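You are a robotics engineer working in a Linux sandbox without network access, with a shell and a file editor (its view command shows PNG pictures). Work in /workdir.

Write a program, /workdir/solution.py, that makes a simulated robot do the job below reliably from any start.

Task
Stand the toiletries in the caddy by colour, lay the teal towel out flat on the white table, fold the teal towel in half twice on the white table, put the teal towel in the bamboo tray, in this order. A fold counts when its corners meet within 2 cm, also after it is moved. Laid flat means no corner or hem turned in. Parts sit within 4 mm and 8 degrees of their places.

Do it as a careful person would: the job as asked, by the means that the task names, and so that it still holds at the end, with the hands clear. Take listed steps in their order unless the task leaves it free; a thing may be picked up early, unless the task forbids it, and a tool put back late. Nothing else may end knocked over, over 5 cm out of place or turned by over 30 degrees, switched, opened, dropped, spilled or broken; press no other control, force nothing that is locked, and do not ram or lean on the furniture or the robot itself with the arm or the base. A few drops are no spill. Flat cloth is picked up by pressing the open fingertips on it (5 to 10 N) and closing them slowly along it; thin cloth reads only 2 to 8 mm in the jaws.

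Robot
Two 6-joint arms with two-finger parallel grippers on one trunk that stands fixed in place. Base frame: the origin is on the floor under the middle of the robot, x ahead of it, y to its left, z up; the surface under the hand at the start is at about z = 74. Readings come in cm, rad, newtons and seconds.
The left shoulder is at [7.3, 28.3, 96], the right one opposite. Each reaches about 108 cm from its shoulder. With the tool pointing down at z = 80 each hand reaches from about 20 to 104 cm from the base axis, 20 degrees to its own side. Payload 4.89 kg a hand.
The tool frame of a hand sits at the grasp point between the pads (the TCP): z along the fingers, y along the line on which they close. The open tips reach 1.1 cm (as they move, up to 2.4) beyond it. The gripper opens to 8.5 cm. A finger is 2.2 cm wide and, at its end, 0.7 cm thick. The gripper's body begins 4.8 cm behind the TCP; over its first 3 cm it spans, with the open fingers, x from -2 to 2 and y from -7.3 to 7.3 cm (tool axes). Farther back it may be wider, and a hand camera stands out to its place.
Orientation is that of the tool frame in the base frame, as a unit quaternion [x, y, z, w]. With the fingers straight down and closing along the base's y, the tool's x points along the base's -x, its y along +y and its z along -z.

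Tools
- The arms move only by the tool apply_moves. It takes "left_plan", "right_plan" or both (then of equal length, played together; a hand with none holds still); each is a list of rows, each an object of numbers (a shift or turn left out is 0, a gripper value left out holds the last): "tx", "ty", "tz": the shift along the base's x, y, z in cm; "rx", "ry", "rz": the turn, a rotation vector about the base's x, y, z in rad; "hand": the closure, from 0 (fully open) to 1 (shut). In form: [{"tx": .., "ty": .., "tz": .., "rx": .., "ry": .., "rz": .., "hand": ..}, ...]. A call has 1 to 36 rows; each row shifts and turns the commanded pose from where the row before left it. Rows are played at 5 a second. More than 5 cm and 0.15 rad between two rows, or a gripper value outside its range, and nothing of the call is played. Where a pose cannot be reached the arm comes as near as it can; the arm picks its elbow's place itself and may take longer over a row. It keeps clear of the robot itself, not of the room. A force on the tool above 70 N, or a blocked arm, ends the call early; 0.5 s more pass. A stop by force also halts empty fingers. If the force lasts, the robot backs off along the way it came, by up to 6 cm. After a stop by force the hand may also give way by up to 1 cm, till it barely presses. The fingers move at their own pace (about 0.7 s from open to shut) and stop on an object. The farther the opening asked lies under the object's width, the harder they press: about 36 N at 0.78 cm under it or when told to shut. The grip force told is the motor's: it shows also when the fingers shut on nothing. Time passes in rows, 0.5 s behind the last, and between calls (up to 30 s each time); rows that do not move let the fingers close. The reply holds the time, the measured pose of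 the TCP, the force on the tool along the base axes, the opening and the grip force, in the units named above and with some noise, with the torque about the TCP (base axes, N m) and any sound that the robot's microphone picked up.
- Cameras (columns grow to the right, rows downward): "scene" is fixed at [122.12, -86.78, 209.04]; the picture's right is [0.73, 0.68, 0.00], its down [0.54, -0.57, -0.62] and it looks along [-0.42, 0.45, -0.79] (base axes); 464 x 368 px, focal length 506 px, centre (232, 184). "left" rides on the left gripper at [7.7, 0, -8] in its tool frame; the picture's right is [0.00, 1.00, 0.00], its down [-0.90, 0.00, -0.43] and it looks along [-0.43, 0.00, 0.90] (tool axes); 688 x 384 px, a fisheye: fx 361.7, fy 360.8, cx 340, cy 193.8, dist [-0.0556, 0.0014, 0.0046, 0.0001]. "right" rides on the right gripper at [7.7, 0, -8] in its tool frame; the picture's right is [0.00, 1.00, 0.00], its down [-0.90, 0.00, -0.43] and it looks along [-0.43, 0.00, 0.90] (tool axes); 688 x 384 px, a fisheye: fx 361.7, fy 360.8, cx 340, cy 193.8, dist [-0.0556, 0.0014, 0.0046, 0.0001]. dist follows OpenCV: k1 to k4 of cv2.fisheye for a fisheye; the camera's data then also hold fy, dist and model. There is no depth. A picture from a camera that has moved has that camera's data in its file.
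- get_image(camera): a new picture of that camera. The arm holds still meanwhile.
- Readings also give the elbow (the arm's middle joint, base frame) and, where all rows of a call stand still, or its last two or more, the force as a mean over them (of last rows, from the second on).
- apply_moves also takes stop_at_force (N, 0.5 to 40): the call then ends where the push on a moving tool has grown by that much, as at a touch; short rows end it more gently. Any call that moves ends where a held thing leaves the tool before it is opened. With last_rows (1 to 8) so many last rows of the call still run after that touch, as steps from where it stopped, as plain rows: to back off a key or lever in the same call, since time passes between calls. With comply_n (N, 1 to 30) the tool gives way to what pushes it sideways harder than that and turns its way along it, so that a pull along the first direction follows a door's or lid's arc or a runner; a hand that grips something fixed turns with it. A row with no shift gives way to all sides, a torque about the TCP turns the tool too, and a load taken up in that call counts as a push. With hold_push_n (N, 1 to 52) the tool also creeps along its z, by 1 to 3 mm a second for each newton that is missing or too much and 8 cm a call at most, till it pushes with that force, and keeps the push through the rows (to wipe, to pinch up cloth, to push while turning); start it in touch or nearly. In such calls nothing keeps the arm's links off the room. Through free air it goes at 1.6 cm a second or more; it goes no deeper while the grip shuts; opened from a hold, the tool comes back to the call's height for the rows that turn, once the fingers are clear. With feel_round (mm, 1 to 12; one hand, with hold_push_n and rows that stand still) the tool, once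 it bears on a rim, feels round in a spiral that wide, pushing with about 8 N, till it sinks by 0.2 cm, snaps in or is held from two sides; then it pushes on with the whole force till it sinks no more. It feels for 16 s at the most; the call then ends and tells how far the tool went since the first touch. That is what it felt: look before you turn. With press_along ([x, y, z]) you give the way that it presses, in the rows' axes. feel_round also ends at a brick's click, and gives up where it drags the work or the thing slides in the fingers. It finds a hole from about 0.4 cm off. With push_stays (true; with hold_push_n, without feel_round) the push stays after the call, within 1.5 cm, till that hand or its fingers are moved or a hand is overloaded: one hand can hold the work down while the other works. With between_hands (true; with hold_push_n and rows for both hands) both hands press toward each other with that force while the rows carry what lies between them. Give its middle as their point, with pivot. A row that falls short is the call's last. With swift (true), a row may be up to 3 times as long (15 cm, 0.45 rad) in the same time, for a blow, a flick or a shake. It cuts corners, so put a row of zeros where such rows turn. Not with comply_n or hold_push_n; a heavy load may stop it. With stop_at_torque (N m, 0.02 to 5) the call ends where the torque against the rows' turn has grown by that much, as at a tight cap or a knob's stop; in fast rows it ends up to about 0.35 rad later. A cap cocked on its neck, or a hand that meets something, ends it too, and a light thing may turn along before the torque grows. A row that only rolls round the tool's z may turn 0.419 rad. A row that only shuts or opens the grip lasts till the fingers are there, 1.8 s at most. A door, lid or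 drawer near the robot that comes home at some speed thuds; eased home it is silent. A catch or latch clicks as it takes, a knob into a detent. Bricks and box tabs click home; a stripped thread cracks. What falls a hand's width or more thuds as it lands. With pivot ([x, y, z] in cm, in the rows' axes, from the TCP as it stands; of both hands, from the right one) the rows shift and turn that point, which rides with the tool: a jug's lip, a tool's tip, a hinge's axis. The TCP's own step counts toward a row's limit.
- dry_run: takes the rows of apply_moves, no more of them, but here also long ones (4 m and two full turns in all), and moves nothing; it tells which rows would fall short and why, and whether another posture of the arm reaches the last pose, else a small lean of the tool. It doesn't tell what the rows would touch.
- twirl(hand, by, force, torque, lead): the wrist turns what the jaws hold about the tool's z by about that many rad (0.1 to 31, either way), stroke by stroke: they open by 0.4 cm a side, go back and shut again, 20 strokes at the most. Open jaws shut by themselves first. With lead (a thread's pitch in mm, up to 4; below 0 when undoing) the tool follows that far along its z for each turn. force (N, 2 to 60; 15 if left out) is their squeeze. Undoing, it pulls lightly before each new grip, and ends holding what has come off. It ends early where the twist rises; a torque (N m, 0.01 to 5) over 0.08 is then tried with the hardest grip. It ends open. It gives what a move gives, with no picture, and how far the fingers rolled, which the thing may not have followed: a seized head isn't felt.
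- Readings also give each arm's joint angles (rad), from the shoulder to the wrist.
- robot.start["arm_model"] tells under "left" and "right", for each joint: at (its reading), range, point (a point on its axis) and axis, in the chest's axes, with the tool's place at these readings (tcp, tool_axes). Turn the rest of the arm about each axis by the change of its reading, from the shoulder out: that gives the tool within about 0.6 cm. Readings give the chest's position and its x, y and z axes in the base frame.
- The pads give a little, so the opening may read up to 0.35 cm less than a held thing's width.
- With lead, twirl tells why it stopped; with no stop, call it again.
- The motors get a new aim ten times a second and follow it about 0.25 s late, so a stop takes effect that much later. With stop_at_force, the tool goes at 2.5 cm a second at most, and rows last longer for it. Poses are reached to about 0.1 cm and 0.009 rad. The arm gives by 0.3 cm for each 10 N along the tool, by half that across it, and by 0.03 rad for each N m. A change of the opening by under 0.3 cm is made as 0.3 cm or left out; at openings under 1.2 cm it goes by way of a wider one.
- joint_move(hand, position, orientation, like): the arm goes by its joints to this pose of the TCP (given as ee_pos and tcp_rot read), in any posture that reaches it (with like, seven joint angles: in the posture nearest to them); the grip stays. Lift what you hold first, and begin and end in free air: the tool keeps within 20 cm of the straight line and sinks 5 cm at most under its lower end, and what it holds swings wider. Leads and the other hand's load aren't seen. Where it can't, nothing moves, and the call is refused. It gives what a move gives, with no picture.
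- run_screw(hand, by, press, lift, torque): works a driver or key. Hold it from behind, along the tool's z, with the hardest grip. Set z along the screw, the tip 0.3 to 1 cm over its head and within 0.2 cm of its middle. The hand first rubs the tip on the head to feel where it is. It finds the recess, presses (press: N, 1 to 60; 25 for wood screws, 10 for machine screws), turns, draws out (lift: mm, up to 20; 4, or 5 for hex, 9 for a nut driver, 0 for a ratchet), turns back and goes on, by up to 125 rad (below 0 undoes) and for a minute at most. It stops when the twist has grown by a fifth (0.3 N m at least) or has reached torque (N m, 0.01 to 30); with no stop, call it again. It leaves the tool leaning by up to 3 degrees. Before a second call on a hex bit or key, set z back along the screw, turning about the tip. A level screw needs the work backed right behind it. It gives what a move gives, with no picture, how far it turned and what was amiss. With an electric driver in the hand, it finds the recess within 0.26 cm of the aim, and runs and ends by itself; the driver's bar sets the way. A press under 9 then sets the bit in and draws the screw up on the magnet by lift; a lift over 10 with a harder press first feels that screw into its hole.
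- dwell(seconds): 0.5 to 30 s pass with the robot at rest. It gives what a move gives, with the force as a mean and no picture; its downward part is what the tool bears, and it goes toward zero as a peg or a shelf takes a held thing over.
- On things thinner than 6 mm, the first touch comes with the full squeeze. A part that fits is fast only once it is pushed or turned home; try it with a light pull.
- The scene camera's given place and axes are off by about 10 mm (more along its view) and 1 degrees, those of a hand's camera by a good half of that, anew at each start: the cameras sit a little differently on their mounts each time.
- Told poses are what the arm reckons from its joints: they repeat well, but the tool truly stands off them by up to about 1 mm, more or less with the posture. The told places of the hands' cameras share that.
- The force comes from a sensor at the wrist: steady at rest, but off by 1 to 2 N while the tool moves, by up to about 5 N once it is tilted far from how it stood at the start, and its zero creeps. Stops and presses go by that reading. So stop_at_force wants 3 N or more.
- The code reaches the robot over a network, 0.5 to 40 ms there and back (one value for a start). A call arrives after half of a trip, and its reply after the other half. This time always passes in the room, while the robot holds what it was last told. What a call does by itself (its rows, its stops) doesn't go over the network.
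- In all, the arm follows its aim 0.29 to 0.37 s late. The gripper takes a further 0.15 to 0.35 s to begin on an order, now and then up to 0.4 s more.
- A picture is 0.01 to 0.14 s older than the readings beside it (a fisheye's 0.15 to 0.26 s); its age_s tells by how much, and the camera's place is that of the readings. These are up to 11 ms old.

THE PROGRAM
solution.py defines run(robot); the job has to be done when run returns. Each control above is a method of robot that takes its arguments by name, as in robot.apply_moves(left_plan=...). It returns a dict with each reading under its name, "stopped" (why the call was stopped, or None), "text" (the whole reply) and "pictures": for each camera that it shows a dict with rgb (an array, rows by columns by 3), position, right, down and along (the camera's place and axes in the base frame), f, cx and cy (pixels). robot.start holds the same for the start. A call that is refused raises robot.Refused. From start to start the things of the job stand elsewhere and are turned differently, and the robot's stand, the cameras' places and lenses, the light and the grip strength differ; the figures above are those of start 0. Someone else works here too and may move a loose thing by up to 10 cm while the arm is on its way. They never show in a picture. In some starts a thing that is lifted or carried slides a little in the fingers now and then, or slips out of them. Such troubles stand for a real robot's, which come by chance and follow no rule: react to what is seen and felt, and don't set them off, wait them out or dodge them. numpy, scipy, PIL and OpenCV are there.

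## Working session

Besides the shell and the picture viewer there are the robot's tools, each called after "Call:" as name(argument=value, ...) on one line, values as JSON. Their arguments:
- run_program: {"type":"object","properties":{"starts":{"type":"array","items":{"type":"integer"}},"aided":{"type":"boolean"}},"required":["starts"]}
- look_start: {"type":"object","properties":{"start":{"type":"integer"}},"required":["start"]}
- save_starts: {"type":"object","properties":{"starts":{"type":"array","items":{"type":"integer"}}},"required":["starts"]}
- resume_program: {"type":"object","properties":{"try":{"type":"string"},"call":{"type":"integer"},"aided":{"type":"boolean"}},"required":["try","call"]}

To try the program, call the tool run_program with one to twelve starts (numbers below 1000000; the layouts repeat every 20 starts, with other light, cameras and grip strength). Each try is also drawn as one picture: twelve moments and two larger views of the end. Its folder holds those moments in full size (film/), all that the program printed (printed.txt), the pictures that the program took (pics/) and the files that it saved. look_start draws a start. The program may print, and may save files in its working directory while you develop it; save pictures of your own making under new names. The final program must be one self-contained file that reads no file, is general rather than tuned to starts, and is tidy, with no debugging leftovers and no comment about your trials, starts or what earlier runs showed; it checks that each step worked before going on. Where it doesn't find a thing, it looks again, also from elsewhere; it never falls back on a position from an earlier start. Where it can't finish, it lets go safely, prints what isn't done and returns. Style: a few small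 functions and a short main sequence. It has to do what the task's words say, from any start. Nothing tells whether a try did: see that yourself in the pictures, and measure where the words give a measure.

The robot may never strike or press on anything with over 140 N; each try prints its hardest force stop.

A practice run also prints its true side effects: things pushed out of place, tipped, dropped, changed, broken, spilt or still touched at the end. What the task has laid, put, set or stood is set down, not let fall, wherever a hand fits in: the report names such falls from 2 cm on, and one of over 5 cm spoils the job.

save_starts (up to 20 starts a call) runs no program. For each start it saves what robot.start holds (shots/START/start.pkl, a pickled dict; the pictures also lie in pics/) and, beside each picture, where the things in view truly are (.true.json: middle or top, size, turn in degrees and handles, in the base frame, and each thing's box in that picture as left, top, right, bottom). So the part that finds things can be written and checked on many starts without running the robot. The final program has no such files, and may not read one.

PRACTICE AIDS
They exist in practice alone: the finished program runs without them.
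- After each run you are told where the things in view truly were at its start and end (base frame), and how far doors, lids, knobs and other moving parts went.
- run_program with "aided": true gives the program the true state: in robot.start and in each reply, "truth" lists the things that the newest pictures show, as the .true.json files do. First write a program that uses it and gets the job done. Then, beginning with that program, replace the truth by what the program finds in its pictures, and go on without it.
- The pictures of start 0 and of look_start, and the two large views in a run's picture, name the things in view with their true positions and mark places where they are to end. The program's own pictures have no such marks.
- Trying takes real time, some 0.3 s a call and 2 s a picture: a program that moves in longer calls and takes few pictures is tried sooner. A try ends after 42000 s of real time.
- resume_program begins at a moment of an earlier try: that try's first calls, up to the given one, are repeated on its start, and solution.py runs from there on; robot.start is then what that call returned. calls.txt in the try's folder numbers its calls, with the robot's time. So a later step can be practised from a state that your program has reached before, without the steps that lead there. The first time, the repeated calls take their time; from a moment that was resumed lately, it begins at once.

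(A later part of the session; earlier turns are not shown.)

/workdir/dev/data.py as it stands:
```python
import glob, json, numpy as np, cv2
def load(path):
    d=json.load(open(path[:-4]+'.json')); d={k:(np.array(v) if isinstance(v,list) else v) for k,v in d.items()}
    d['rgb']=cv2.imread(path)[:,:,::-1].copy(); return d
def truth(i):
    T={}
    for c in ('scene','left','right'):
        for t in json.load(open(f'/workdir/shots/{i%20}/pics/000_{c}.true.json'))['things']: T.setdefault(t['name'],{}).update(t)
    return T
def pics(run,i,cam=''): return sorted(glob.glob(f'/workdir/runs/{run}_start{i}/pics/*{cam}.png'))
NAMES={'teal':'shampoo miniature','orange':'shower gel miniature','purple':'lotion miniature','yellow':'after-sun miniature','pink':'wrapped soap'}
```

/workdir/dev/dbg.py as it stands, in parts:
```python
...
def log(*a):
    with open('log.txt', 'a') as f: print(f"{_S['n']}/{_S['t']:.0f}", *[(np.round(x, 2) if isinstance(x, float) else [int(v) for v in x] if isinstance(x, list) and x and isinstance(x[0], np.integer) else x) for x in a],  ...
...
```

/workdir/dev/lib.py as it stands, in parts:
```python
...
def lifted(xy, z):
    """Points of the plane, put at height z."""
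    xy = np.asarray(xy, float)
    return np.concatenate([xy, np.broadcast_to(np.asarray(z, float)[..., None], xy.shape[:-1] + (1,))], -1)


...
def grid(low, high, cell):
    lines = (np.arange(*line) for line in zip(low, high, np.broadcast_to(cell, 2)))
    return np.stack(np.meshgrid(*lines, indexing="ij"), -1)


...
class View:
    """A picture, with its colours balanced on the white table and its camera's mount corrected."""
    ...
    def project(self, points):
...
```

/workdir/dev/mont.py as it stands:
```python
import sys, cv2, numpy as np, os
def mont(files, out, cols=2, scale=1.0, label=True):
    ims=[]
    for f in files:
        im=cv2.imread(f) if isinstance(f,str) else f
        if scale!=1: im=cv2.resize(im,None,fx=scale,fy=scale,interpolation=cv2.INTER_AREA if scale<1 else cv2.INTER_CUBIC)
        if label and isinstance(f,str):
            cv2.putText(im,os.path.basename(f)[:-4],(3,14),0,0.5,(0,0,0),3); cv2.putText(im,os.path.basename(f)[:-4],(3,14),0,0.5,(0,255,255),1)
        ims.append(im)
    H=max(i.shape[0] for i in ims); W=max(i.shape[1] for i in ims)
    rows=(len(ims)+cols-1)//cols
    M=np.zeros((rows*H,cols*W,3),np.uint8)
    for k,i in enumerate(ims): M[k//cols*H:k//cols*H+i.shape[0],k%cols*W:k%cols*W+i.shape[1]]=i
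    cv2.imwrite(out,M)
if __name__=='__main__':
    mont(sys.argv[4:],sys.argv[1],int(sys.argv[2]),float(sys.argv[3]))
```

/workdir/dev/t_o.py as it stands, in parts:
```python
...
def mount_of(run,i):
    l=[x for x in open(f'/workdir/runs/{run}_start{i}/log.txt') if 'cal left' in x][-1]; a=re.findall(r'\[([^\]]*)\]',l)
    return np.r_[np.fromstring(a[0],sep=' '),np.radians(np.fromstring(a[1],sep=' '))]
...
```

Call:
run_program(starts=[0,1,2,3,4,5,6,7,8,10], aided=true)

```text
start 0: the program ran to its end; ended at 423 s after 241 calls; force stops 0; side effects: guest towel is still touched; picture: runs/008_start0/film.png
truly, at the start (base frame, cm): caddy middle [53.5, 26.5, 75.8], turned -87.0 degrees; shampoo miniature middle [44.2, 26.5, 79.0], turned -8.0 degrees; shower gel miniature middle [38.0, 17.0, 78.6], turned -147.0 degrees; lotion miniature middle [75.9, 38.1, 78.4], turned -94.0 degrees; after-sun miniature middle [61.9, 33.8, 78.2], turned 87.0 degrees; wrapped soap middle [68.6, 44.4, 77.3], turned 148.0 degrees; teal towel middle [53.4, -20.9, 76.0], its own corners [[47.6, -11.0, 74.5], [45.4, -21.9, 74.6], [45.0, -33.8, 74.7], [49.4, -13.0, 79.0]], 28% lying open; white table top [70.0, -10.0, 74.0], turned -90.0 degrees; bamboo tray top [55.0, -47.5, 74.5], turned -90.0 degrees; bamboo tray middle [55.0, -47.5, 75.2], turned -90.0 degrees; round vase middle [95.0, 35.0, 81.6], turned -90.0 degrees
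truly, at the end (base frame, cm): caddy middle [53.5, 26.5, 75.8], turned -87.0 degrees; shampoo miniature middle [52.9, 36.5, 79.8], turned -8.0 degrees; wrapped soap middle [54.1, 16.6, 78.1], turned -86.0 degrees; teal towel middle [74.2, -3.5, 81.6], its own corners [[61.7, 1.4, 74.3], [73.3, -14.1, 74.3], [78.3, -10.8, 82.7], [83.3, -7.2, 74.4]], 20% lying open; white table top [70.0, -10.0, 74.0], turned -90.0 degrees; bamboo tray top [55.0, -47.5, 74.5], turned -90.0 degrees
EXC ^^^^^^^^^^^^^^^^^^^^^^^^^^^^^^^^^^^^^^^^^^^^^^^^^^
  File "solution.py", line 1122, in lay
    log('   lay', {h: w[[1, -1]].round(1).tolist() for h, w in way.items()})
                                                               ^^^^^^^^^
AttributeError: 'NoneType' object has no attribute 'items'

start 1: the program ran to its end; ended at 617 s after 347 calls; force stops 0; side effects: none; picture: runs/008_start1/film.png
truly, at the start (base frame, cm): caddy middle [34.2, 19.7, 75.8], turned -91.0 degrees; shampoo miniature middle [64.4, 23.7, 79.0], turned 173.0 degrees; shower gel miniature middle [54.0, 11.5, 78.6], turned -138.0 degrees; lotion miniature middle [48.0, 21.2, 78.4], turned 62.0 degrees; after-sun miniature middle [63.2, 41.1, 78.2], turned 49.0 degrees; wrapped soap middle [54.4, 24.6, 77.3], turned 26.0 degrees; teal towel middle [36.4, -13.0, 75.9], its own corners [[33.9, -2.1, 74.5], [28.9, -11.0, 74.5], [25.1, -24.7, 74.6], [38.5, -4.5, 80.1]], 29% lying open; white table top [55.0, -10.0, 74.0], turned -90.0 degrees; bamboo tray top [40.0, -47.5, 74.5], turned -90.0 degrees; round vase middle [80.0, 35.0, 81.6], turned -90.0 degrees; bamboo tray middle [40.0, -47.5, 75.2], turned -90.0 degrees
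truly, at the end (base frame, cm): caddy middle [34.1, 19.7, 75.8], turned -91.0 degrees; shampoo miniature middle [34.2, 29.8, 79.8], turned 169.0 degrees; shower gel miniature middle [34.2, 24.7, 79.4], turned -79.0 degrees; lotion miniature middle [34.2, 19.8, 79.2], turned 62.0 degrees; after-sun miniature middle [34.1, 14.6, 79.0], turned 49.0 degrees; wrapped soap middle [34.0, 9.7, 78.1], turned 88.0 degrees; teal towel middle [56.3, 4.8, 74.3], its own corners [[59.1, -19.4, 74.3], [34.2, -6.6, 74.4], [54.4, 28.9, 74.9], [77.8, 17.0, 74.3]], 97% lying open; white table top [55.0, -10.0, 74.0], turned -90.0 degrees; bamboo tray top [40.0, -47.5, 74.5], turned -90.0 degrees; bamboo tray middle [40.0, -47.5, 75.2], turned -90.0 degrees; round vase middle [80.0, 35.0, 81.6], turned -90.0 degrees

start 2: the program ran to its end; ended at 498 s after 280 calls; force stops 0; side effects: guest towel is still touched; picture: runs/008_start2/film.png
truly, at the start (base frame, cm): caddy middle [44.2, 20.3, 75.8], turned 98.0 degrees; shampoo miniature middle [65.4, 16.1, 79.0], turned -45.0 degrees; shower gel miniature middle [70.0, 40.9, 78.6], turned 157.0 degrees; lotion miniature middle [46.0, 39.8, 78.4], turned 160.0 degrees; after-sun miniature middle [63.5, 31.2, 78.2], turned -31.0 degrees; wrapped soap middle [69.6, 24.4, 77.3], turned 23.0 degrees; teal towel middle [48.5, -7.3, 76.1], its own corners [[44.6, 4.2, 74.6], [40.4, -5.2, 74.6], [39.0, -21.0, 74.3], [48.9, 1.2, 80.0]], 27% lying open; white table top [65.0, -5.0, 74.0], turned -90.0 degrees; bamboo tray top [50.0, -42.5, 74.5], turned -90.0 degrees; round vase middle [90.0, 40.0, 81.6], turned -90.0 degrees
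truly, at the end (base frame, cm): caddy middle [44.2, 20.2, 75.8], turned 98.0 degrees; shampoo miniature middle [45.6, 10.3, 79.8], turned -45.0 degrees; shower gel miniature middle [44.9, 15.2, 79.4], turned 157.0 degrees; lotion miniature middle [44.2, 20.2, 79.2], turned 160.0 degrees; after-sun miniature middle [43.5, 25.2, 79.0], turned -31.0 degrees; wrapped soap middle [42.9, 30.2, 78.1], turned 98.0 degrees; teal towel middle [58.1, -15.5, 78.6], its own corners [[46.3, -15.5, 95.0], [54.0, -16.6, 74.5], [69.6, -19.0, 74.3], [74.8, -24.0, 74.4]], 29% lying open; white table top [65.0, -5.0, 74.0], turned -90.0 degrees; bamboo tray top [50.0, -42.5, 74.5], turned -90.0 degrees; bamboo tray middle [50.0, -42.5, 75.2], turned -90.0 degrees
EXC ^^^^^^^^^^^^^^^^^^^^^^^^^^^^^^^^^^^^^^^^^^^^^^^^^^
  File "solution.py", line 1122, in lay
    log('   lay', {h: w[[1, -1]].round(1).tolist() for h, w in way.items()})
                                                               ^^^^^^^^^
AttributeError: 'NoneType' object has no attribute 'items'

start 3: the program ran to its end; ended at 583 s after 309 calls; force stops 0; side effects: none; picture: runs/008_start3/film.png
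truly, at the start (base frame, cm): caddy middle [31.3, 33.1, 75.8], turned -94.0 degrees; shampoo miniature middle [39.9, 31.1, 79.0], turned 78.0 degrees; shower gel miniature middle [39.6, 21.0, 78.6], turned -76.0 degrees; lotion miniature middle [44.7, 41.4, 78.4], turned 16.0 degrees; after-sun miniature middle [60.2, 23.8, 78.2], turned -50.0 degrees; wrapped soap middle [46.5, 34.1, 77.3], turned 143.0 degrees; teal towel middle [36.4, -10.7, 76.0], its own corners [[33.3, 0.6, 74.5], [28.5, -8.8, 74.7], [24.1, -21.8, 74.7], [37.1, -2.4, 79.8]], 30% lying open; white table top [55.0, -5.0, 74.0], turned -90.0 degrees; bamboo tray top [40.0, -42.5, 74.5], turned -90.0 degrees; round vase middle [80.0, 40.0, 81.6], turned -90.0 degrees
truly, at the end (base frame, cm): caddy middle [31.4, 33.1, 75.8], turned -94.0 degrees; shampoo miniature middle [32.0, 43.1, 79.8], turned 138.0 degrees; shower gel miniature middle [31.7, 38.2, 79.4], turned -16.0 degrees; lotion miniature middle [31.4, 33.2, 79.2], turned 75.0 degrees; after-sun miniature middle [31.1, 28.1, 79.0], turned -50.0 degrees; wrapped soap middle [30.6, 23.1, 78.1], turned 85.0 degrees; teal towel middle [55.6, 3.6, 75.2], its own corners [[44.6, 24.0, 74.5], [50.3, 6.0, 74.3], [58.9, -15.4, 74.4], [51.7, 3.5, 74.3]], 34% lying open; white table top [55.0, -5.0, 74.0], turned -90.0 degrees; bamboo tray top [40.0, -42.5, 74.5], turned -90.0 degrees; bamboo tray middle [40.0, -42.5, 75.2], turned -90.0 degrees; round vase middle [80.0, 40.0, 81.6], turned -90.0 degrees

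start 4: the program ran to its end; ended at 609 s after 326 calls; force stops 1, the hardest at 75 N; side effects: none; picture: runs/008_start4/film.png
truly, at the start (base frame, cm): caddy middle [41.0, 23.0, 75.8], turned -84.0 degrees; shampoo miniature middle [50.6, 24.9, 79.0], turned 84.0 degrees; shower gel miniature middle [69.5, 36.3, 78.6], turned -133.0 degrees; lotion miniature middle [51.5, 35.2, 78.4], turned -39.0 degrees; after-sun miniature middle [59.5, 21.6, 78.2], turned -32.0 degrees; wrapped soap middle [51.9, 12.2, 77.3], turned -174.0 degrees; teal towel middle [47.0, -18.6, 76.1], its own corners [[42.8, -7.1, 74.6], [38.8, -16.7, 74.7], [35.0, -29.1, 74.3], [47.4, -10.4, 80.0]], 28% lying open; white table top [65.0, -10.0, 74.0], turned -90.0 degrees; bamboo tray top [50.0, -47.5, 74.5], turned -90.0 degrees; bamboo tray middle [50.0, -47.5, 75.2], turned -90.0 degrees
truly, at the end (base frame, cm): caddy middle [41.0, 23.0, 75.8], turned -84.0 degrees; shampoo miniature middle [40.0, 33.0, 79.8], turned 84.0 degrees; shower gel miniature middle [40.6, 28.0, 79.4], turned -134.0 degrees; lotion miniature middle [41.0, 23.1, 79.2], turned -40.0 degrees; after-sun miniature middle [41.5, 18.1, 79.0], turned -32.0 degrees; wrapped soap middle [42.0, 13.0, 78.1], turned 96.0 degrees; teal towel middle [79.2, 10.2, 75.7], its own corners [[83.5, 14.4, 74.3], [75.1, 5.8, 74.3], [76.4, -0.8, 75.2], [70.6, 13.8, 74.3]], 30% lying open; white table top [65.0, -10.0, 74.0], turned -90.0 degrees; bamboo tray top [50.0, -47.5, 74.5], turned -90.0 degrees; bamboo tray middle [50.0, -47.5, 75.2], turned -90.0 degrees

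start 5: the program ran to its end; ended at 613 s after 332 calls; force stops 0; side effects: none; picture: runs/008_start5/film.png
truly, at the start (base frame, cm): caddy middle [35.0, 43.9, 75.8], turned 94.0 degrees; shampoo miniature middle [67.6, 22.5, 79.0], turned 2.0 degrees; shower gel miniature middle [46.1, 42.3, 78.6], turned 76.0 degrees; lotion miniature middle [68.8, 33.3, 78.4], turned 47.0 degrees; after-sun miniature middle [34.2, 21.8, 78.2], turned -118.0 degrees; wrapped soap middle [50.1, 28.1, 77.3], turned -76.0 degrees; teal towel middle [42.5, 1.6, 76.1], its own corners [[38.6, 12.2, 74.6], [34.6, 2.1, 74.4], [31.9, -9.2, 74.7], [44.8, 8.0, 78.4]], 28% lying open; white table top [60.0, 0.0, 74.0], turned -90.0 degrees; bamboo tray top [45.0, -37.5, 74.5], turned -90.0 degrees; bamboo tray middle [45.0, -37.5, 75.2], turned -90.0 degrees; round vase middle [85.0, 45.0, 81.6], turned -90.0 degrees
truly, at the end (base frame, cm): caddy middle [35.0, 43.9, 75.8], turned 94.0 degrees; shampoo miniature middle [35.8, 33.9, 79.8], turned 1.0 degrees; shower gel miniature middle [35.5, 38.9, 79.4], turned 76.0 degrees; lotion miniature middle [35.1, 43.9, 79.2], turned 46.0 degrees; after-sun miniature middle [34.8, 49.0, 79.0], turned -118.0 degrees; wrapped soap middle [34.3, 53.9, 78.1], turned -86.0 degrees; teal towel middle [52.9, 14.6, 74.3], its own corners [[62.4, -8.1, 74.3], [35.1, -2.2, 74.3], [44.5, 37.5, 74.8], [69.9, 32.0, 74.6]], 96% lying open; white table top [60.0, 0.0, 74.0], turned -90.0 degrees; bamboo tray top [45.0, -37.5, 74.5], turned -90.0 degrees; round vase middle [85.0, 45.0, 81.6], turned -90.0 degrees

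start 6: the program ran to its end; ended at 608 s after 318 calls; force stops 0; side effects: none; picture: runs/008_start6/film.png
truly, at the start (base frame, cm): caddy middle [43.4, 41.5, 75.8], turned -6.0 degrees; shampoo miniature middle [71.9, 42.3, 79.0], turned -62.0 degrees; shower gel miniature middle [57.1, 26.4, 78.6], turned 105.0 degrees; lotion miniature middle [35.6, 30.7, 78.4], turned -48.0 degrees; after-sun miniature middle [76.3, 34.6, 78.2], turned -32.0 degrees; wrapped soap middle [63.1, 17.7, 77.3], turned 137.0 degrees; teal towel middle [46.4, -9.3, 76.2], its own corners [[40.9, 0.5, 74.6], [38.8, -10.2, 74.5], [37.9, -21.4, 74.6], [47.3, -2.7, 79.8]], 26% lying open; white table top [60.0, 0.0, 74.0], turned -90.0 degrees; bamboo tray top [45.0, -37.5, 74.5], turned -90.0 degrees; bamboo tray middle [45.0, -37.5, 75.2], turned -90.0 degrees; round vase middle [85.0, 45.0, 81.6], turned -90.0 degrees
truly, at the end (base frame, cm): caddy middle [43.4, 41.5, 75.8], turned -6.0 degrees; shampoo miniature middle [33.5, 42.7, 79.8], turned -63.0 degrees; shower gel miniature middle [38.4, 42.2, 79.4], turned 105.0 degrees; lotion miniature middle [43.4, 41.6, 79.2], turned -48.0 degrees; after-sun miniature middle [48.4, 41.0, 79.0], turned -32.0 degrees; wrapped soap middle [53.3, 40.4, 78.1], turned 174.0 degrees; teal towel middle [62.7, 1.0, 74.4], its own corners [[43.2, -13.8, 74.4], [41.8, 14.2, 74.3], [82.9, 13.3, 76.2], [84.3, -10.5, 74.3]], 94% lying open; white table top [60.0, 0.0, 74.0], turned -90.0 degrees; bamboo tray top [45.0, -37.5, 74.5], turned -90.0 degrees; bamboo tray middle [45.0, -37.5, 75.2], turned -90.0 degrees

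start 7: the program ran to its end; ended at 443 s after 251 calls; force stops 0; side effects: none; picture: runs/008_start7/film.png
truly, at the start (base frame, cm): caddy middle [29.0, 18.0, 75.8], turned -79.0 degrees; shampoo miniature middle [42.7, 16.0, 79.0], turned -145.0 degrees; shower gel miniature middle [60.9, 14.6, 78.6], turned 176.0 degrees; lotion miniature middle [54.1, 32.6, 78.4], turned -131.0 degrees; after-sun miniature middle [45.1, 48.3, 78.2], turned -141.0 degrees; wrapped soap middle [67.1, 38.8, 77.3], turned -115.0 degrees; teal towel middle [42.8, -8.0, 76.1], its own corners [[38.9, 2.6, 74.6], [35.0, -7.4, 74.5], [31.5, -17.1, 74.5], [41.9, 0.3, 80.9]], 27% lying open; white table top [55.0, -5.0, 74.0], turned -90.0 degrees; bamboo tray top [40.0, -42.5, 74.5], turned -90.0 degrees; round vase middle [80.0, 40.0, 81.6], turned -90.0 degrees; bamboo tray middle [40.0, -42.5, 75.2], turned -90.0 degrees
truly, at the end (base frame, cm): caddy middle [29.0, 18.0, 75.8], turned -79.0 degrees; shampoo miniature middle [27.0, 27.8, 79.8], turned -146.0 degrees; shower gel miniature middle [28.0, 22.9, 79.4], turned 176.0 degrees; lotion miniature middle [29.0, 18.0, 79.2], turned -132.0 degrees; after-sun miniature middle [30.0, 13.1, 79.0], turned 175.0 degrees; wrapped soap middle [30.9, 8.2, 78.1], turned -77.0 degrees; teal towel middle [57.3, 1.9, 75.0], its own corners [[72.7, -12.0, 78.4], [56.0, -14.6, 74.3], [47.5, 24.4, 75.0], [58.2, 1.3, 75.7]], 44% lying open; white table top [55.0, -5.0, 74.0], turned -90.0 degrees; bamboo tray top [40.0, -42.5, 74.5], turned -90.0 degrees; round vase middle [80.0, 40.0, 81.6], turned -90.0 degrees
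EXC  self.move({hand: self.route(hand, goal, floor, shape)}, step, width)
                            ~~~~~~~~~~^^^^^^^^^^^^^^^^^^^^^^^^^^
  File "solution.py", line 289, in route
    raise Trouble(f"there is no clear way for the {hand} hand")
<run_path>.Trouble: there is no clear way for the left hand

start 8: the program ran to its end; ended at 669 s after 373 calls; force stops 0; side effects: none; picture: runs/008_start8/film.png
truly, at the start (base frame, cm): caddy middle [35.8, 46.2, 75.8], turned 89.0 degrees; shampoo miniature middle [56.0, 31.4, 79.0], turned -55.0 degrees; shower gel miniature middle [67.6, 39.0, 78.6], turned 170.0 degrees; lotion miniature middle [56.3, 41.3, 78.4], turned 75.0 degrees; after-sun miniature middle [56.5, 21.2, 78.2], turned 27.0 degrees; wrapped soap middle [62.9, 25.0, 77.3], turned 135.0 degrees; teal towel middle [43.8, -6.0, 75.9], its own corners [[42.8, 5.7, 74.6], [36.5, -2.3, 74.8], [29.7, -15.5, 74.4], [46.7, 2.1, 79.3]], 30% lying open; white table top [60.0, 0.0, 74.0], turned -90.0 degrees; bamboo tray top [45.0, -37.5, 74.5], turned -90.0 degrees; round vase middle [85.0, 45.0, 81.6], turned -90.0 degrees
truly, at the end (base frame, cm): caddy middle [35.8, 46.2, 75.8], turned 89.0 degrees; shampoo miniature middle [35.7, 36.1, 79.8], turned -55.0 degrees; shower gel miniature middle [35.7, 41.2, 79.4], turned -130.0 degrees; lotion miniature middle [35.8, 46.2, 79.2], turned 135.0 degrees; after-sun miniature middle [36.1, 51.2, 79.0], turned 27.0 degrees; wrapped soap middle [36.0, 56.2, 78.1], turned 88.0 degrees; teal towel middle [57.8, -19.3, 75.9], its own corners [[69.9, -21.7, 74.3], [56.3, -24.1, 74.9], [54.3, -2.2, 74.3], [61.2, -17.9, 75.2]], 31% lying open; white table top [60.0, 0.0, 74.0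], turned -90.0 degrees; bamboo tray top [45.0, -37.5, 74.5], turned -90.0 degrees; bamboo tray middle [45.0, -37.5, 75.2], turned -90.0 degrees

start 10: the program ran to its end; ended at 628 s after 344 calls; force stops 3, the hardest at 91 N; side effects: none; picture: runs/008_start10/film.png
truly, at the start (base frame, cm): caddy middle [32.8, 34.5, 75.8], turned -57.0 degrees; shampoo miniature middle [49.3, 25.9, 79.0], turned 122.0 degrees; shower gel miniature middle [60.6, 50.1, 78.6], turned 114.0 degrees; lotion miniature middle [60.3, 26.2, 78.4], turned 161.0 degrees; after-sun miniature middle [46.0, 46.9, 78.2], turned -12.0 degrees; wrapped soap middle [51.9, 41.5, 77.3], turned 118.0 degrees; teal towel middle [41.7, -12.1, 76.2], its own corners [[33.9, -3.4, 74.5], [34.6, -14.9, 74.3], [37.7, -26.2, 76.3], [36.6, -3.6, 78.3]], 28% lying open; white table top [55.0, 0.0, 74.0], turned -90.0 degrees; bamboo tray top [40.0, -37.5, 74.5], turned -90.0 degrees; round vase middle [80.0, 45.0, 81.6], turned -90.0 degrees
truly, at the end (base frame, cm): caddy middle [32.8, 34.5, 75.8], turned -57.0 degrees; shampoo miniature middle [27.3, 42.9, 79.8], turned 122.0 degrees; shower gel miniature middle [30.1, 38.6, 79.4], turned 115.0 degrees; lotion miniature middle [32.8, 34.5, 79.2], turned 161.0 degrees; after-sun miniature middle [35.5, 30.3, 79.0], turned -12.0 degrees; wrapped soap middle [38.3, 26.1, 78.1], turned 124.0 degrees; teal towel middle [64.4, -6.8, 75.1], its own corners [[48.7, -4.3, 74.3], [56.5, -4.8, 74.2], [76.3, -19.0, 74.3], [80.8, 6.9, 75.0]], 48% lying open; white table top [55.0, 0.0, 74.0], turned -90.0 degrees; bamboo tray top [40.0, -37.5, 74.5], turned -90.0 degrees; bamboo tray middle [40.0, -37.5, 75.2], turned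 -90.0 degrees; round vase middle [80.0, 45.0, 81.6], turned -90.0 degrees
```

```bash
cd /workdir/runs; grep -h -c " away" 008_start*/log.txt | tr '\n' ' '; grep -h -B2 -A1 " away" 008_start*/log.txt | cut -c1-120 | head -8; grep -h -E "!!|wall|lies" 008_start*/log.txt | cut -c1-110; for i in 0 5; do sed -n '/TOWEL/,$p' 008_start$i/log.txt | grep -v -E "^ |Trace|Attr" | sed 's/array//g; s/  */ /g' | cut -c1-150; done
```

```text
0 3 5 2 0 0 0 0 5 10 61/94    down 0.12 (array([-0.1 , -0.03,  3.6 ]), 0, 178.0)
65/98       load [ 0.7 -0.3  3.3] [0.07 0.06 0.01]
65/98       away [0.87 0.49] [-1.21 -0.68]
67/100    down 0.06 (array([0.  , 0.07, 3.5 ]), 1, 179.0)
71/104       load [-0.5 -0.2  4.1] [-0.06  0.03  0.03]
71/104       away [-1.   -0.03] [0.55 0.02]
73/106    down 0.08 (array([-0.1 , -0.03,  3.5 ]), 2, 179.0)
77/110       load [-0.3 -0.5  3.6] [ 0.09 -0.03  0.03]
195/336 !! stopped stopped in row 1 (right hand): the held thing left the tool; the commanded pose is now the 
241/423 wall 703
324/570 !! stopped stopped in row 1 (right hand): the held thing left the tool; the commanded pose is now the 
347/617 wall 1338
251/433 !! stopped stopped in row 14 (left hand): the force on the tool passed its limit at 84 N (the readings
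260/450 !! stopped stopped in row 7 (left hand): the force on the tool passed its limit at 91 N (the readings 
264/458 !! stopped stopped in row 4 (left hand): the force on the tool passed its limit at 81 N (the readings 
294/518 !! stopped stopped in row 4 (left hand): the held thing left the tool; the commanded pose is now the m
327/595 !! stopped stopped in row 8 (left hand): the held thing left the tool; the commanded pose is now the m
344/628 wall 1407
279/497 !! stopped stopped in row 5 (left hand): the held thing left the tool; the commanded pose is now the m
280/498 wall 898
225/393 !! stopped stopped in row 5 (left hand): the held thing left the tool; the commanded pose is now the m
260/478 !! stopped stopped in row 4 (right hand): the held thing left the tool; the commanded pose is now the 
309/583 wall 1404
234/417 !! stopped stopped in row 4 (right hand): the force on the tool passed its limit at 75 N (the readings
281/516 !! stopped stopped in row 4 (left hand): the held thing left the tool; the commanded pose is now the m
326/609 wall 1627
332/613 wall 1233
262/485 !! stopped stopped in row 1 (left hand): the held thing left the tool; the commanded pose is now the m
318/608 wall 1500
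251/443 wall 617
330/577 !! stopped stopped in row 1 (left hand): the held thing left the tool; the commanded pose is now the m
373/669 wall 1521
188/322 TOWEL [[47.6, -11.0, 74.5], [45.4, -21.9, 74.6], [45.0, -33.8, 74.7], [49.4, -13.0, 79.0]] 0.28 79.2
188/322 gap 2.0 {'right': ([ 45.48, -31.55, 74.5 , 1.36, 0. ])}
194/334 pinch right [ 45.56 -31.5 74.35 1.36 -0. ] 0.0 [ 0.5 -0.1 6. ]
195/336 !! stopped stopped in row 1 (right hand): the held thing left the tool; the commanded pose is now the measured one
198/348 pinch right [ 45.67 -31.55 74.36 1.36 -0. ] 0.57 [2. 0.4 7.5]
199/349 lay {'right': [[41.0, -5.5, 120.8, 0.0, -0.6], [91.9, -5.5, 74.9, 0.0, -0.2]]}
204/359 hung [[44.5, -1.2, 74.3], [37.3, -6.2, 82.6], [39.3, -5.3, 119.3], [39.3, 1.2, 100.4]] 0.09 122.3
205/365 widths [0.51]
214/382 STRIP [[49.0, 2.0, 74.3], [57.5, -14.3, 74.4], [93.7, -6.8, 78.5], [82.8, -7.2, 74.3]] 0.47 78.5
214/382 gap -0.3 {'right': ([91.4 , -6.95, 74.5 , 0.06, -0.25]), 'left': ([81.23, -5.52, 74.5 , -0.82, -0.45])}
221/394 pinch right [91.39 -7.06 77.05 0.07 -0.23] 3.4 [ 3.1 -1.9 3.1]
227/408 pinch left [81.24 -5.53 75.43 -0.82 -0.45] 0.65 [-0.8 -0.2 7.3]
231/413 stretch -3.0 -0.05 [3.4, 0.57]
233/415 stretch -1.0 0.04 [3.4, 0.57]
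235/417 stretch 0.0 0.19 [3.4, 0.57]
237/419 stretch 1.0 0.13 [3.4, 0.57]
239/421 stretch 2.0 0.06 [3.4, 0.57]
241/423 stretch 3.0 0.28 [3.4, 0.57]
241/423 other way

241/423 wall 703
197/355 TOWEL [[38.6, 12.2, 74.6], [34.6, 2.1, 74.4], [31.9, -9.2, 74.7], [44.8, 8.0, 78.4]] 0.28 80.7
197/355 gap 2.5 {'right': ([33.02, -7.19, 74.5 , 1.06, 0. ])}
203/371 pinch right [33.09 -7.14 74.41 1.06 0. ] 0.77 [-1.1 -1.4 6.6]
204/372 lay {'right': [[81.5, -24.0, 120.8, -0.8, -0.6], [41.3, 16.2, 74.9, -0.8, -0.2]]}
209/384 hung [[85.8, -28.1, 75.4], [77.7, -30.9, 83.2], [81.1, -23.8, 118.6], [79.9, -22.6, 100.5]] 0.09 122.3
210/390 widths [0.32]
219/405 STRIP [[75.9, -17.6, 74.6], [64.7, -13.1, 74.2], [39.1, 15.5, 74.3], [63.7, 7.8, 74.4]] 0.47 76.4
219/405 gap 2.5 {'left': ([41. , 14.21, 74.5 , -0.6 , 0. ]), 'right': ([62.36, 5.93, 74.5 , 0.95, 0. ])}
226/426 pinch left [41.07 14.17 74.29 -0.58 -0.01] 0.73 [ 0.5 -1. 7.5]
232/440 pinch right [62.36 5.99 74.36 0.95 0. ] 0.56 [-1.9 1.1 6.9]
236/446 stretch -3.0 -0.42 [0.66, 0.24]
238/448 stretch -1.0 -0.08 [0.66, 0.24]
240/450 stretch 0.0 0.24 [0.66, 0.24]
242/452 stretch 1.0 0.76 [0.66, 0.24]
244/454 stretch 2.0 4.4 [0.66, 0.24]
244/454 lay {'left': [[33.5, -13.7, 114.3, -1.0, 0.0], [46.6, 35.0, 74.9, -1.0, 0.0]], 'right': [[54.5, -19.3, 114.3, 0.5, -0.6], [67.5, 29.4, 74.9, 0
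249/461 hung [[53.9, -17.8, 75.8], [27.3, -17.1, 79.5], [31.7, -11.9, 115.0], [56.4, -18.4, 115.9]] 0.11 115.9
250/467 widths [0.66, 0.24]
261/481 LAID [[60.7, -8.6, 74.3], [33.8, -1.1, 74.3], [44.8, 37.8, 74.6], [70.4, 30.9, 74.6]] 0.97 75.6
261/481 gap 2.5 {'right': ([59.63, -6.56, 74.5 , -1.09, 0. ]), 'left': ([35.74, 0.13, 74.5 , 0.56, 0. ])}
268/490 pinch right [66.16 23.61 86.93 0.26 -0.14] 3.43 [-0.1 -1.2 0.1]
274/496 pinch left [ 37.18 2.45 106.18 0.5 -0. ] 3.43 [0.1 0.4 0.6]
278/502 stretch 0.0 0.06 [3.43, 3.43]
278/502 lay {'right': [[84.0, -12.4, 114.3, -2.4, 0.6], [33.6, -12.4, 74.9, -2.4, 0.2]], 'left': [[84.0, 9.4, 114.3, -0.8, -0.6], [33.6, 9.3, 74.9, -0
283/511 hung [[60.7, -8.6, 74.3], [33.8, -1.1, 74.3], [44.8, 37.8, 74.6], [70.4, 30.9, 74.6]] 0.97 75.6
284/517 widths [3.43, 3.43]
294/535 LAID [[60.7, -8.6, 74.3], [33.8, -1.1, 74.3], [44.8, 37.8, 74.6], [70.4, 30.9, 74.6]] 0.97 75.6
294/535 gap 2.4 {'left': ([45.83, 35.74, 74.5 , -1.11, 0. ]), 'right': ([68.48, 29.63, 74.5 , 0.58, -0.45])}
301/555 pinch left [45.84 35.73 74.3 -1.11 0. ] 0.59 [0.6 1.4 6.7]
307/564 pinch right [68.4 29.6 74.81 0.58 -0.45] 0.0 [ 0. -2.7 6.6]
311/579 pinch right [68.32 29.76 74.83 0.58 -0.44] 0.45 [-3.1 -1.8 7.9]
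315/585 stretch 0.0 -1.01 [0.45, 0.24]
315/585 lay {'left': [[33.5, -13.7, 114.3, -1.0, 0.0], [46.6, 35.0, 74.9, -1.0, 0.0]], 'right': [[54.5, -19.3, 114.3, 0.5, -0.6], [67.5, 29.4, 74.9, 0
320/594 hung [[56.8, -20.8, 76.4], [29.6, -16.9, 77.4], [32.5, -11.6, 115.3], [56.7, -17.7, 114.3]] 0.13 115.3
321/600 widths [0.45, 0.24]
332/613 LAID [[62.4, -8.1, 74.3], [35.1, -2.2, 74.3], [44.5, 37.5, 74.8], [69.9, 32.0, 74.6]] 0.96 75.2
332/613 wall 1233
```

```bash
cd /workdir/runs; for i in 10 4; do grep -B4 -A1 "passed its limit" 008_start$i/log.txt | sed 's/array//g; s/  */ /g' | cut -c1-130 | head -12; done; grep -E "^(2[67][0-9]) " 008_start5/calls.txt | cut -c1-260 | sed -n '3,10p'; cat > ../dev/tops.py <<'E'
import sys
from lib import *
from data import *
from mont import mont
import re
def tops(run,i,tags):
    """the last left picture before each tagged log line"""
    fs=sorted(glob.glob(f'/workdir/runs/{run}_start{i}/pics/*.png'))
    calls=[l.split() for l in open(f'/workdir/runs/{run}_start{i}/calls.txt')]
    return calls,fs
E
head -5 008_start5/calls.txt | cut -c1-200; ls 008_start5/pics/*.png | tail -22 | xargs -n1 basename | tr '\n' ' '
```

```text
239/404 hung [[70.8, -31.4, 116.5], [71.2, -31.9, 99.1], [65.9, -33.7, 101.1], [74.5, -32.8, 120.3]] 0.12 122.5
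240/411 widths [0.7]
249/426 STRIP [[45.4, 11.6, 74.3], [52.2, -0.9, 74.2], [46.0, -8.5, 74.3], [46.6, 16.3, 75.9]] 0.32 78.7
249/426 gap -1.8 {'right': ([47.63, 11.02, 74.5 , -0.25, 0.25]), 'left': ([46.53, 14. , 74.5 , 1.54, 0.45])}
251/433 !! stopped stopped in row 14 (left hand): the force on the tool passed its limit at 84 N (the readings are from after the 
256/446 pinch right [47.03 10.5 75.78 -0.24 0.23] 0.82 [ 2.2 -3.4 7. ]
260/450 !! stopped stopped in row 7 (left hand): the force on the tool passed its limit at 91 N (the readings are from after the s
262/454 pinch left [47.24 13.98 81.69 1.53 0.47] 0.0 [-0.3 0.1 0.7]
264/458 !! stopped stopped in row 4 (left hand): the force on the tool passed its limit at 81 N (the readings are from after the s
266/464 pinch left [46.52 14.08 77.96 1.55 0.47] 0.0 [-0.5 0. 4.6]
217/376 pinch left [69.45 20.97 74.77 -2.1 -0.24] 0.0 [ 2.2 -2.2 6.5]
221/388 pinch left [69.47 20.92 74.76 -2.1 -0.24] 0.65 [ 0.9 -1.3 7.2]
227/403 pinch right [65.83 14.69 75.18 1.92 -0.45] 0.52 [0.6 1.1 7.5]
231/413 pinch right [65.77 14.69 75.24 1.92 -0.45] 0.36 [0.7 1.6 5.7]
234/417 !! stopped stopped in row 4 (right hand): the force on the tool passed its limit at 75 N (the readings are from after the 
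235/418 stretch -3.0 0.04 [0.44, 0.0]
262 482.2 s apply_moves
263 483.2 s apply_moves
264 484.4 s dwell
265 484.4 s get_image
266 485.2 s apply_moves
267 488.7 s apply_moves
268 489.5 s apply_moves
269 490.4 s apply_moves
1 2.1 s apply_moves
2 3.2 s dwell
3 3.2 s get_image
4 4.3 s dwell
5 4.4 s get_image
196_left.png 199_left.png 202_left.png 208_left.png 212_left.png 223_left.png 229_left.png 233_right.png 243_scene.png 252_left.png 258_left.png 265_right.png 286_scene.png 296_left.png 302_right.png 309_left.png 321_scene.png 331_left.png 337_left.png 343_right.png 360_scene.png 370_left.png 
```

```bash
cd /workdir/dev; cat > tops.py <<'E'
import sys
from lib import *
from data import *
from mont import mont
import re, ast
def mount_of(run,i,hand='left'):
    l=[x for x in open(f'/workdir/runs/{run}_start{i}/log.txt') if 'cal '+hand in x][-1]; a=re.findall(r'\[([^\]]*)\]',l)
    return np.r_[np.fromstring(a[0],sep=' '),np.radians(np.fromstring(a[1],sep=' '))]
def images(run,i):
    """call number -> file"""
    fs=[f for f in sorted(glob.glob(f'/workdir/runs/{run}_start{i}/pics/*.png'),key=lambda f:int(f.split('/')[-1].split('_')[0])) if '/000_' not in f]
    ns=[int(l.split()[0]) for l in open(f'/workdir/runs/{run}_start{i}/calls.txt') if 'get_image' in l]
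    return dict(zip(ns,fs))
def tagged(run,i,tags):
    im=images(run,i)
    for l in open(f'/workdir/runs/{run}_start{i}/log.txt'):
        w=l.split()
        if len(w)>1 and w[1] in tags:
            n=int(w[0].split('/')[0]); f=im[max(k for k in im if k<=n)]
            m=re.search(r'\[\[.*\]\]',l)
            yield w[1],f,np.array(ast.literal_eval(m.group(0))) if m else None
def view_of(run,i,f):
    cam=f[:-4].split('_')[-1]
    return View(load(f),None if cam=='scene' else mount_of(run,i,cam))
def rect(v,c,C=None,half=28,px=5.4,text=''):
    g=grid(c-half,c+half,1/px)[::-1,::-1]; p=v.project(lifted(g,74.4)).astype(np.float32)
    im=cv2.remap(np.clip(v.rgb*190,0,255).astype(np.uint8)[:,:,::-1],p[...,0],p[...,1],cv2.INTER_CUBIC)
    if C is not None:
        for k,q in enumerate(C):
            a=((c+half-q[:2])*px)[::-1].astype(int); cv2.circle(im,tuple(a),2,(0,0,255),-1); cv2.putText(im,str(k),tuple(a+3),0,0.4,(0,0,255),1)
    cv2.putText(im,text,(3,12),0,0.42,(0,0,0),3); cv2.putText(im,text,(3,12),0,0.42,(0,255,255),1)
    return im
if __name__=='__main__':
    run=sys.argv[1]; ims=[]
    for i in map(int,sys.argv[3].split(',')):
        for t,f,C in tagged(run,i,sys.argv[2].split(',')):
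            ims.append(rect(view_of(run,i,f),(C[:,:2].min(0)+C[:,:2].max(0))/2,C,text=f'{i} {t}'))
    mont(ims,'m.png',int(sys.argv[4]) if len(sys.argv)>4 else 5)
E
python3 tops.py 008 STRIP 0,1,2,3,4,5,6,7,8,10; cp m.png m1.png; python3 tops.py 008 LAID 1,3,5,6,8
```

```text
(no output)
```

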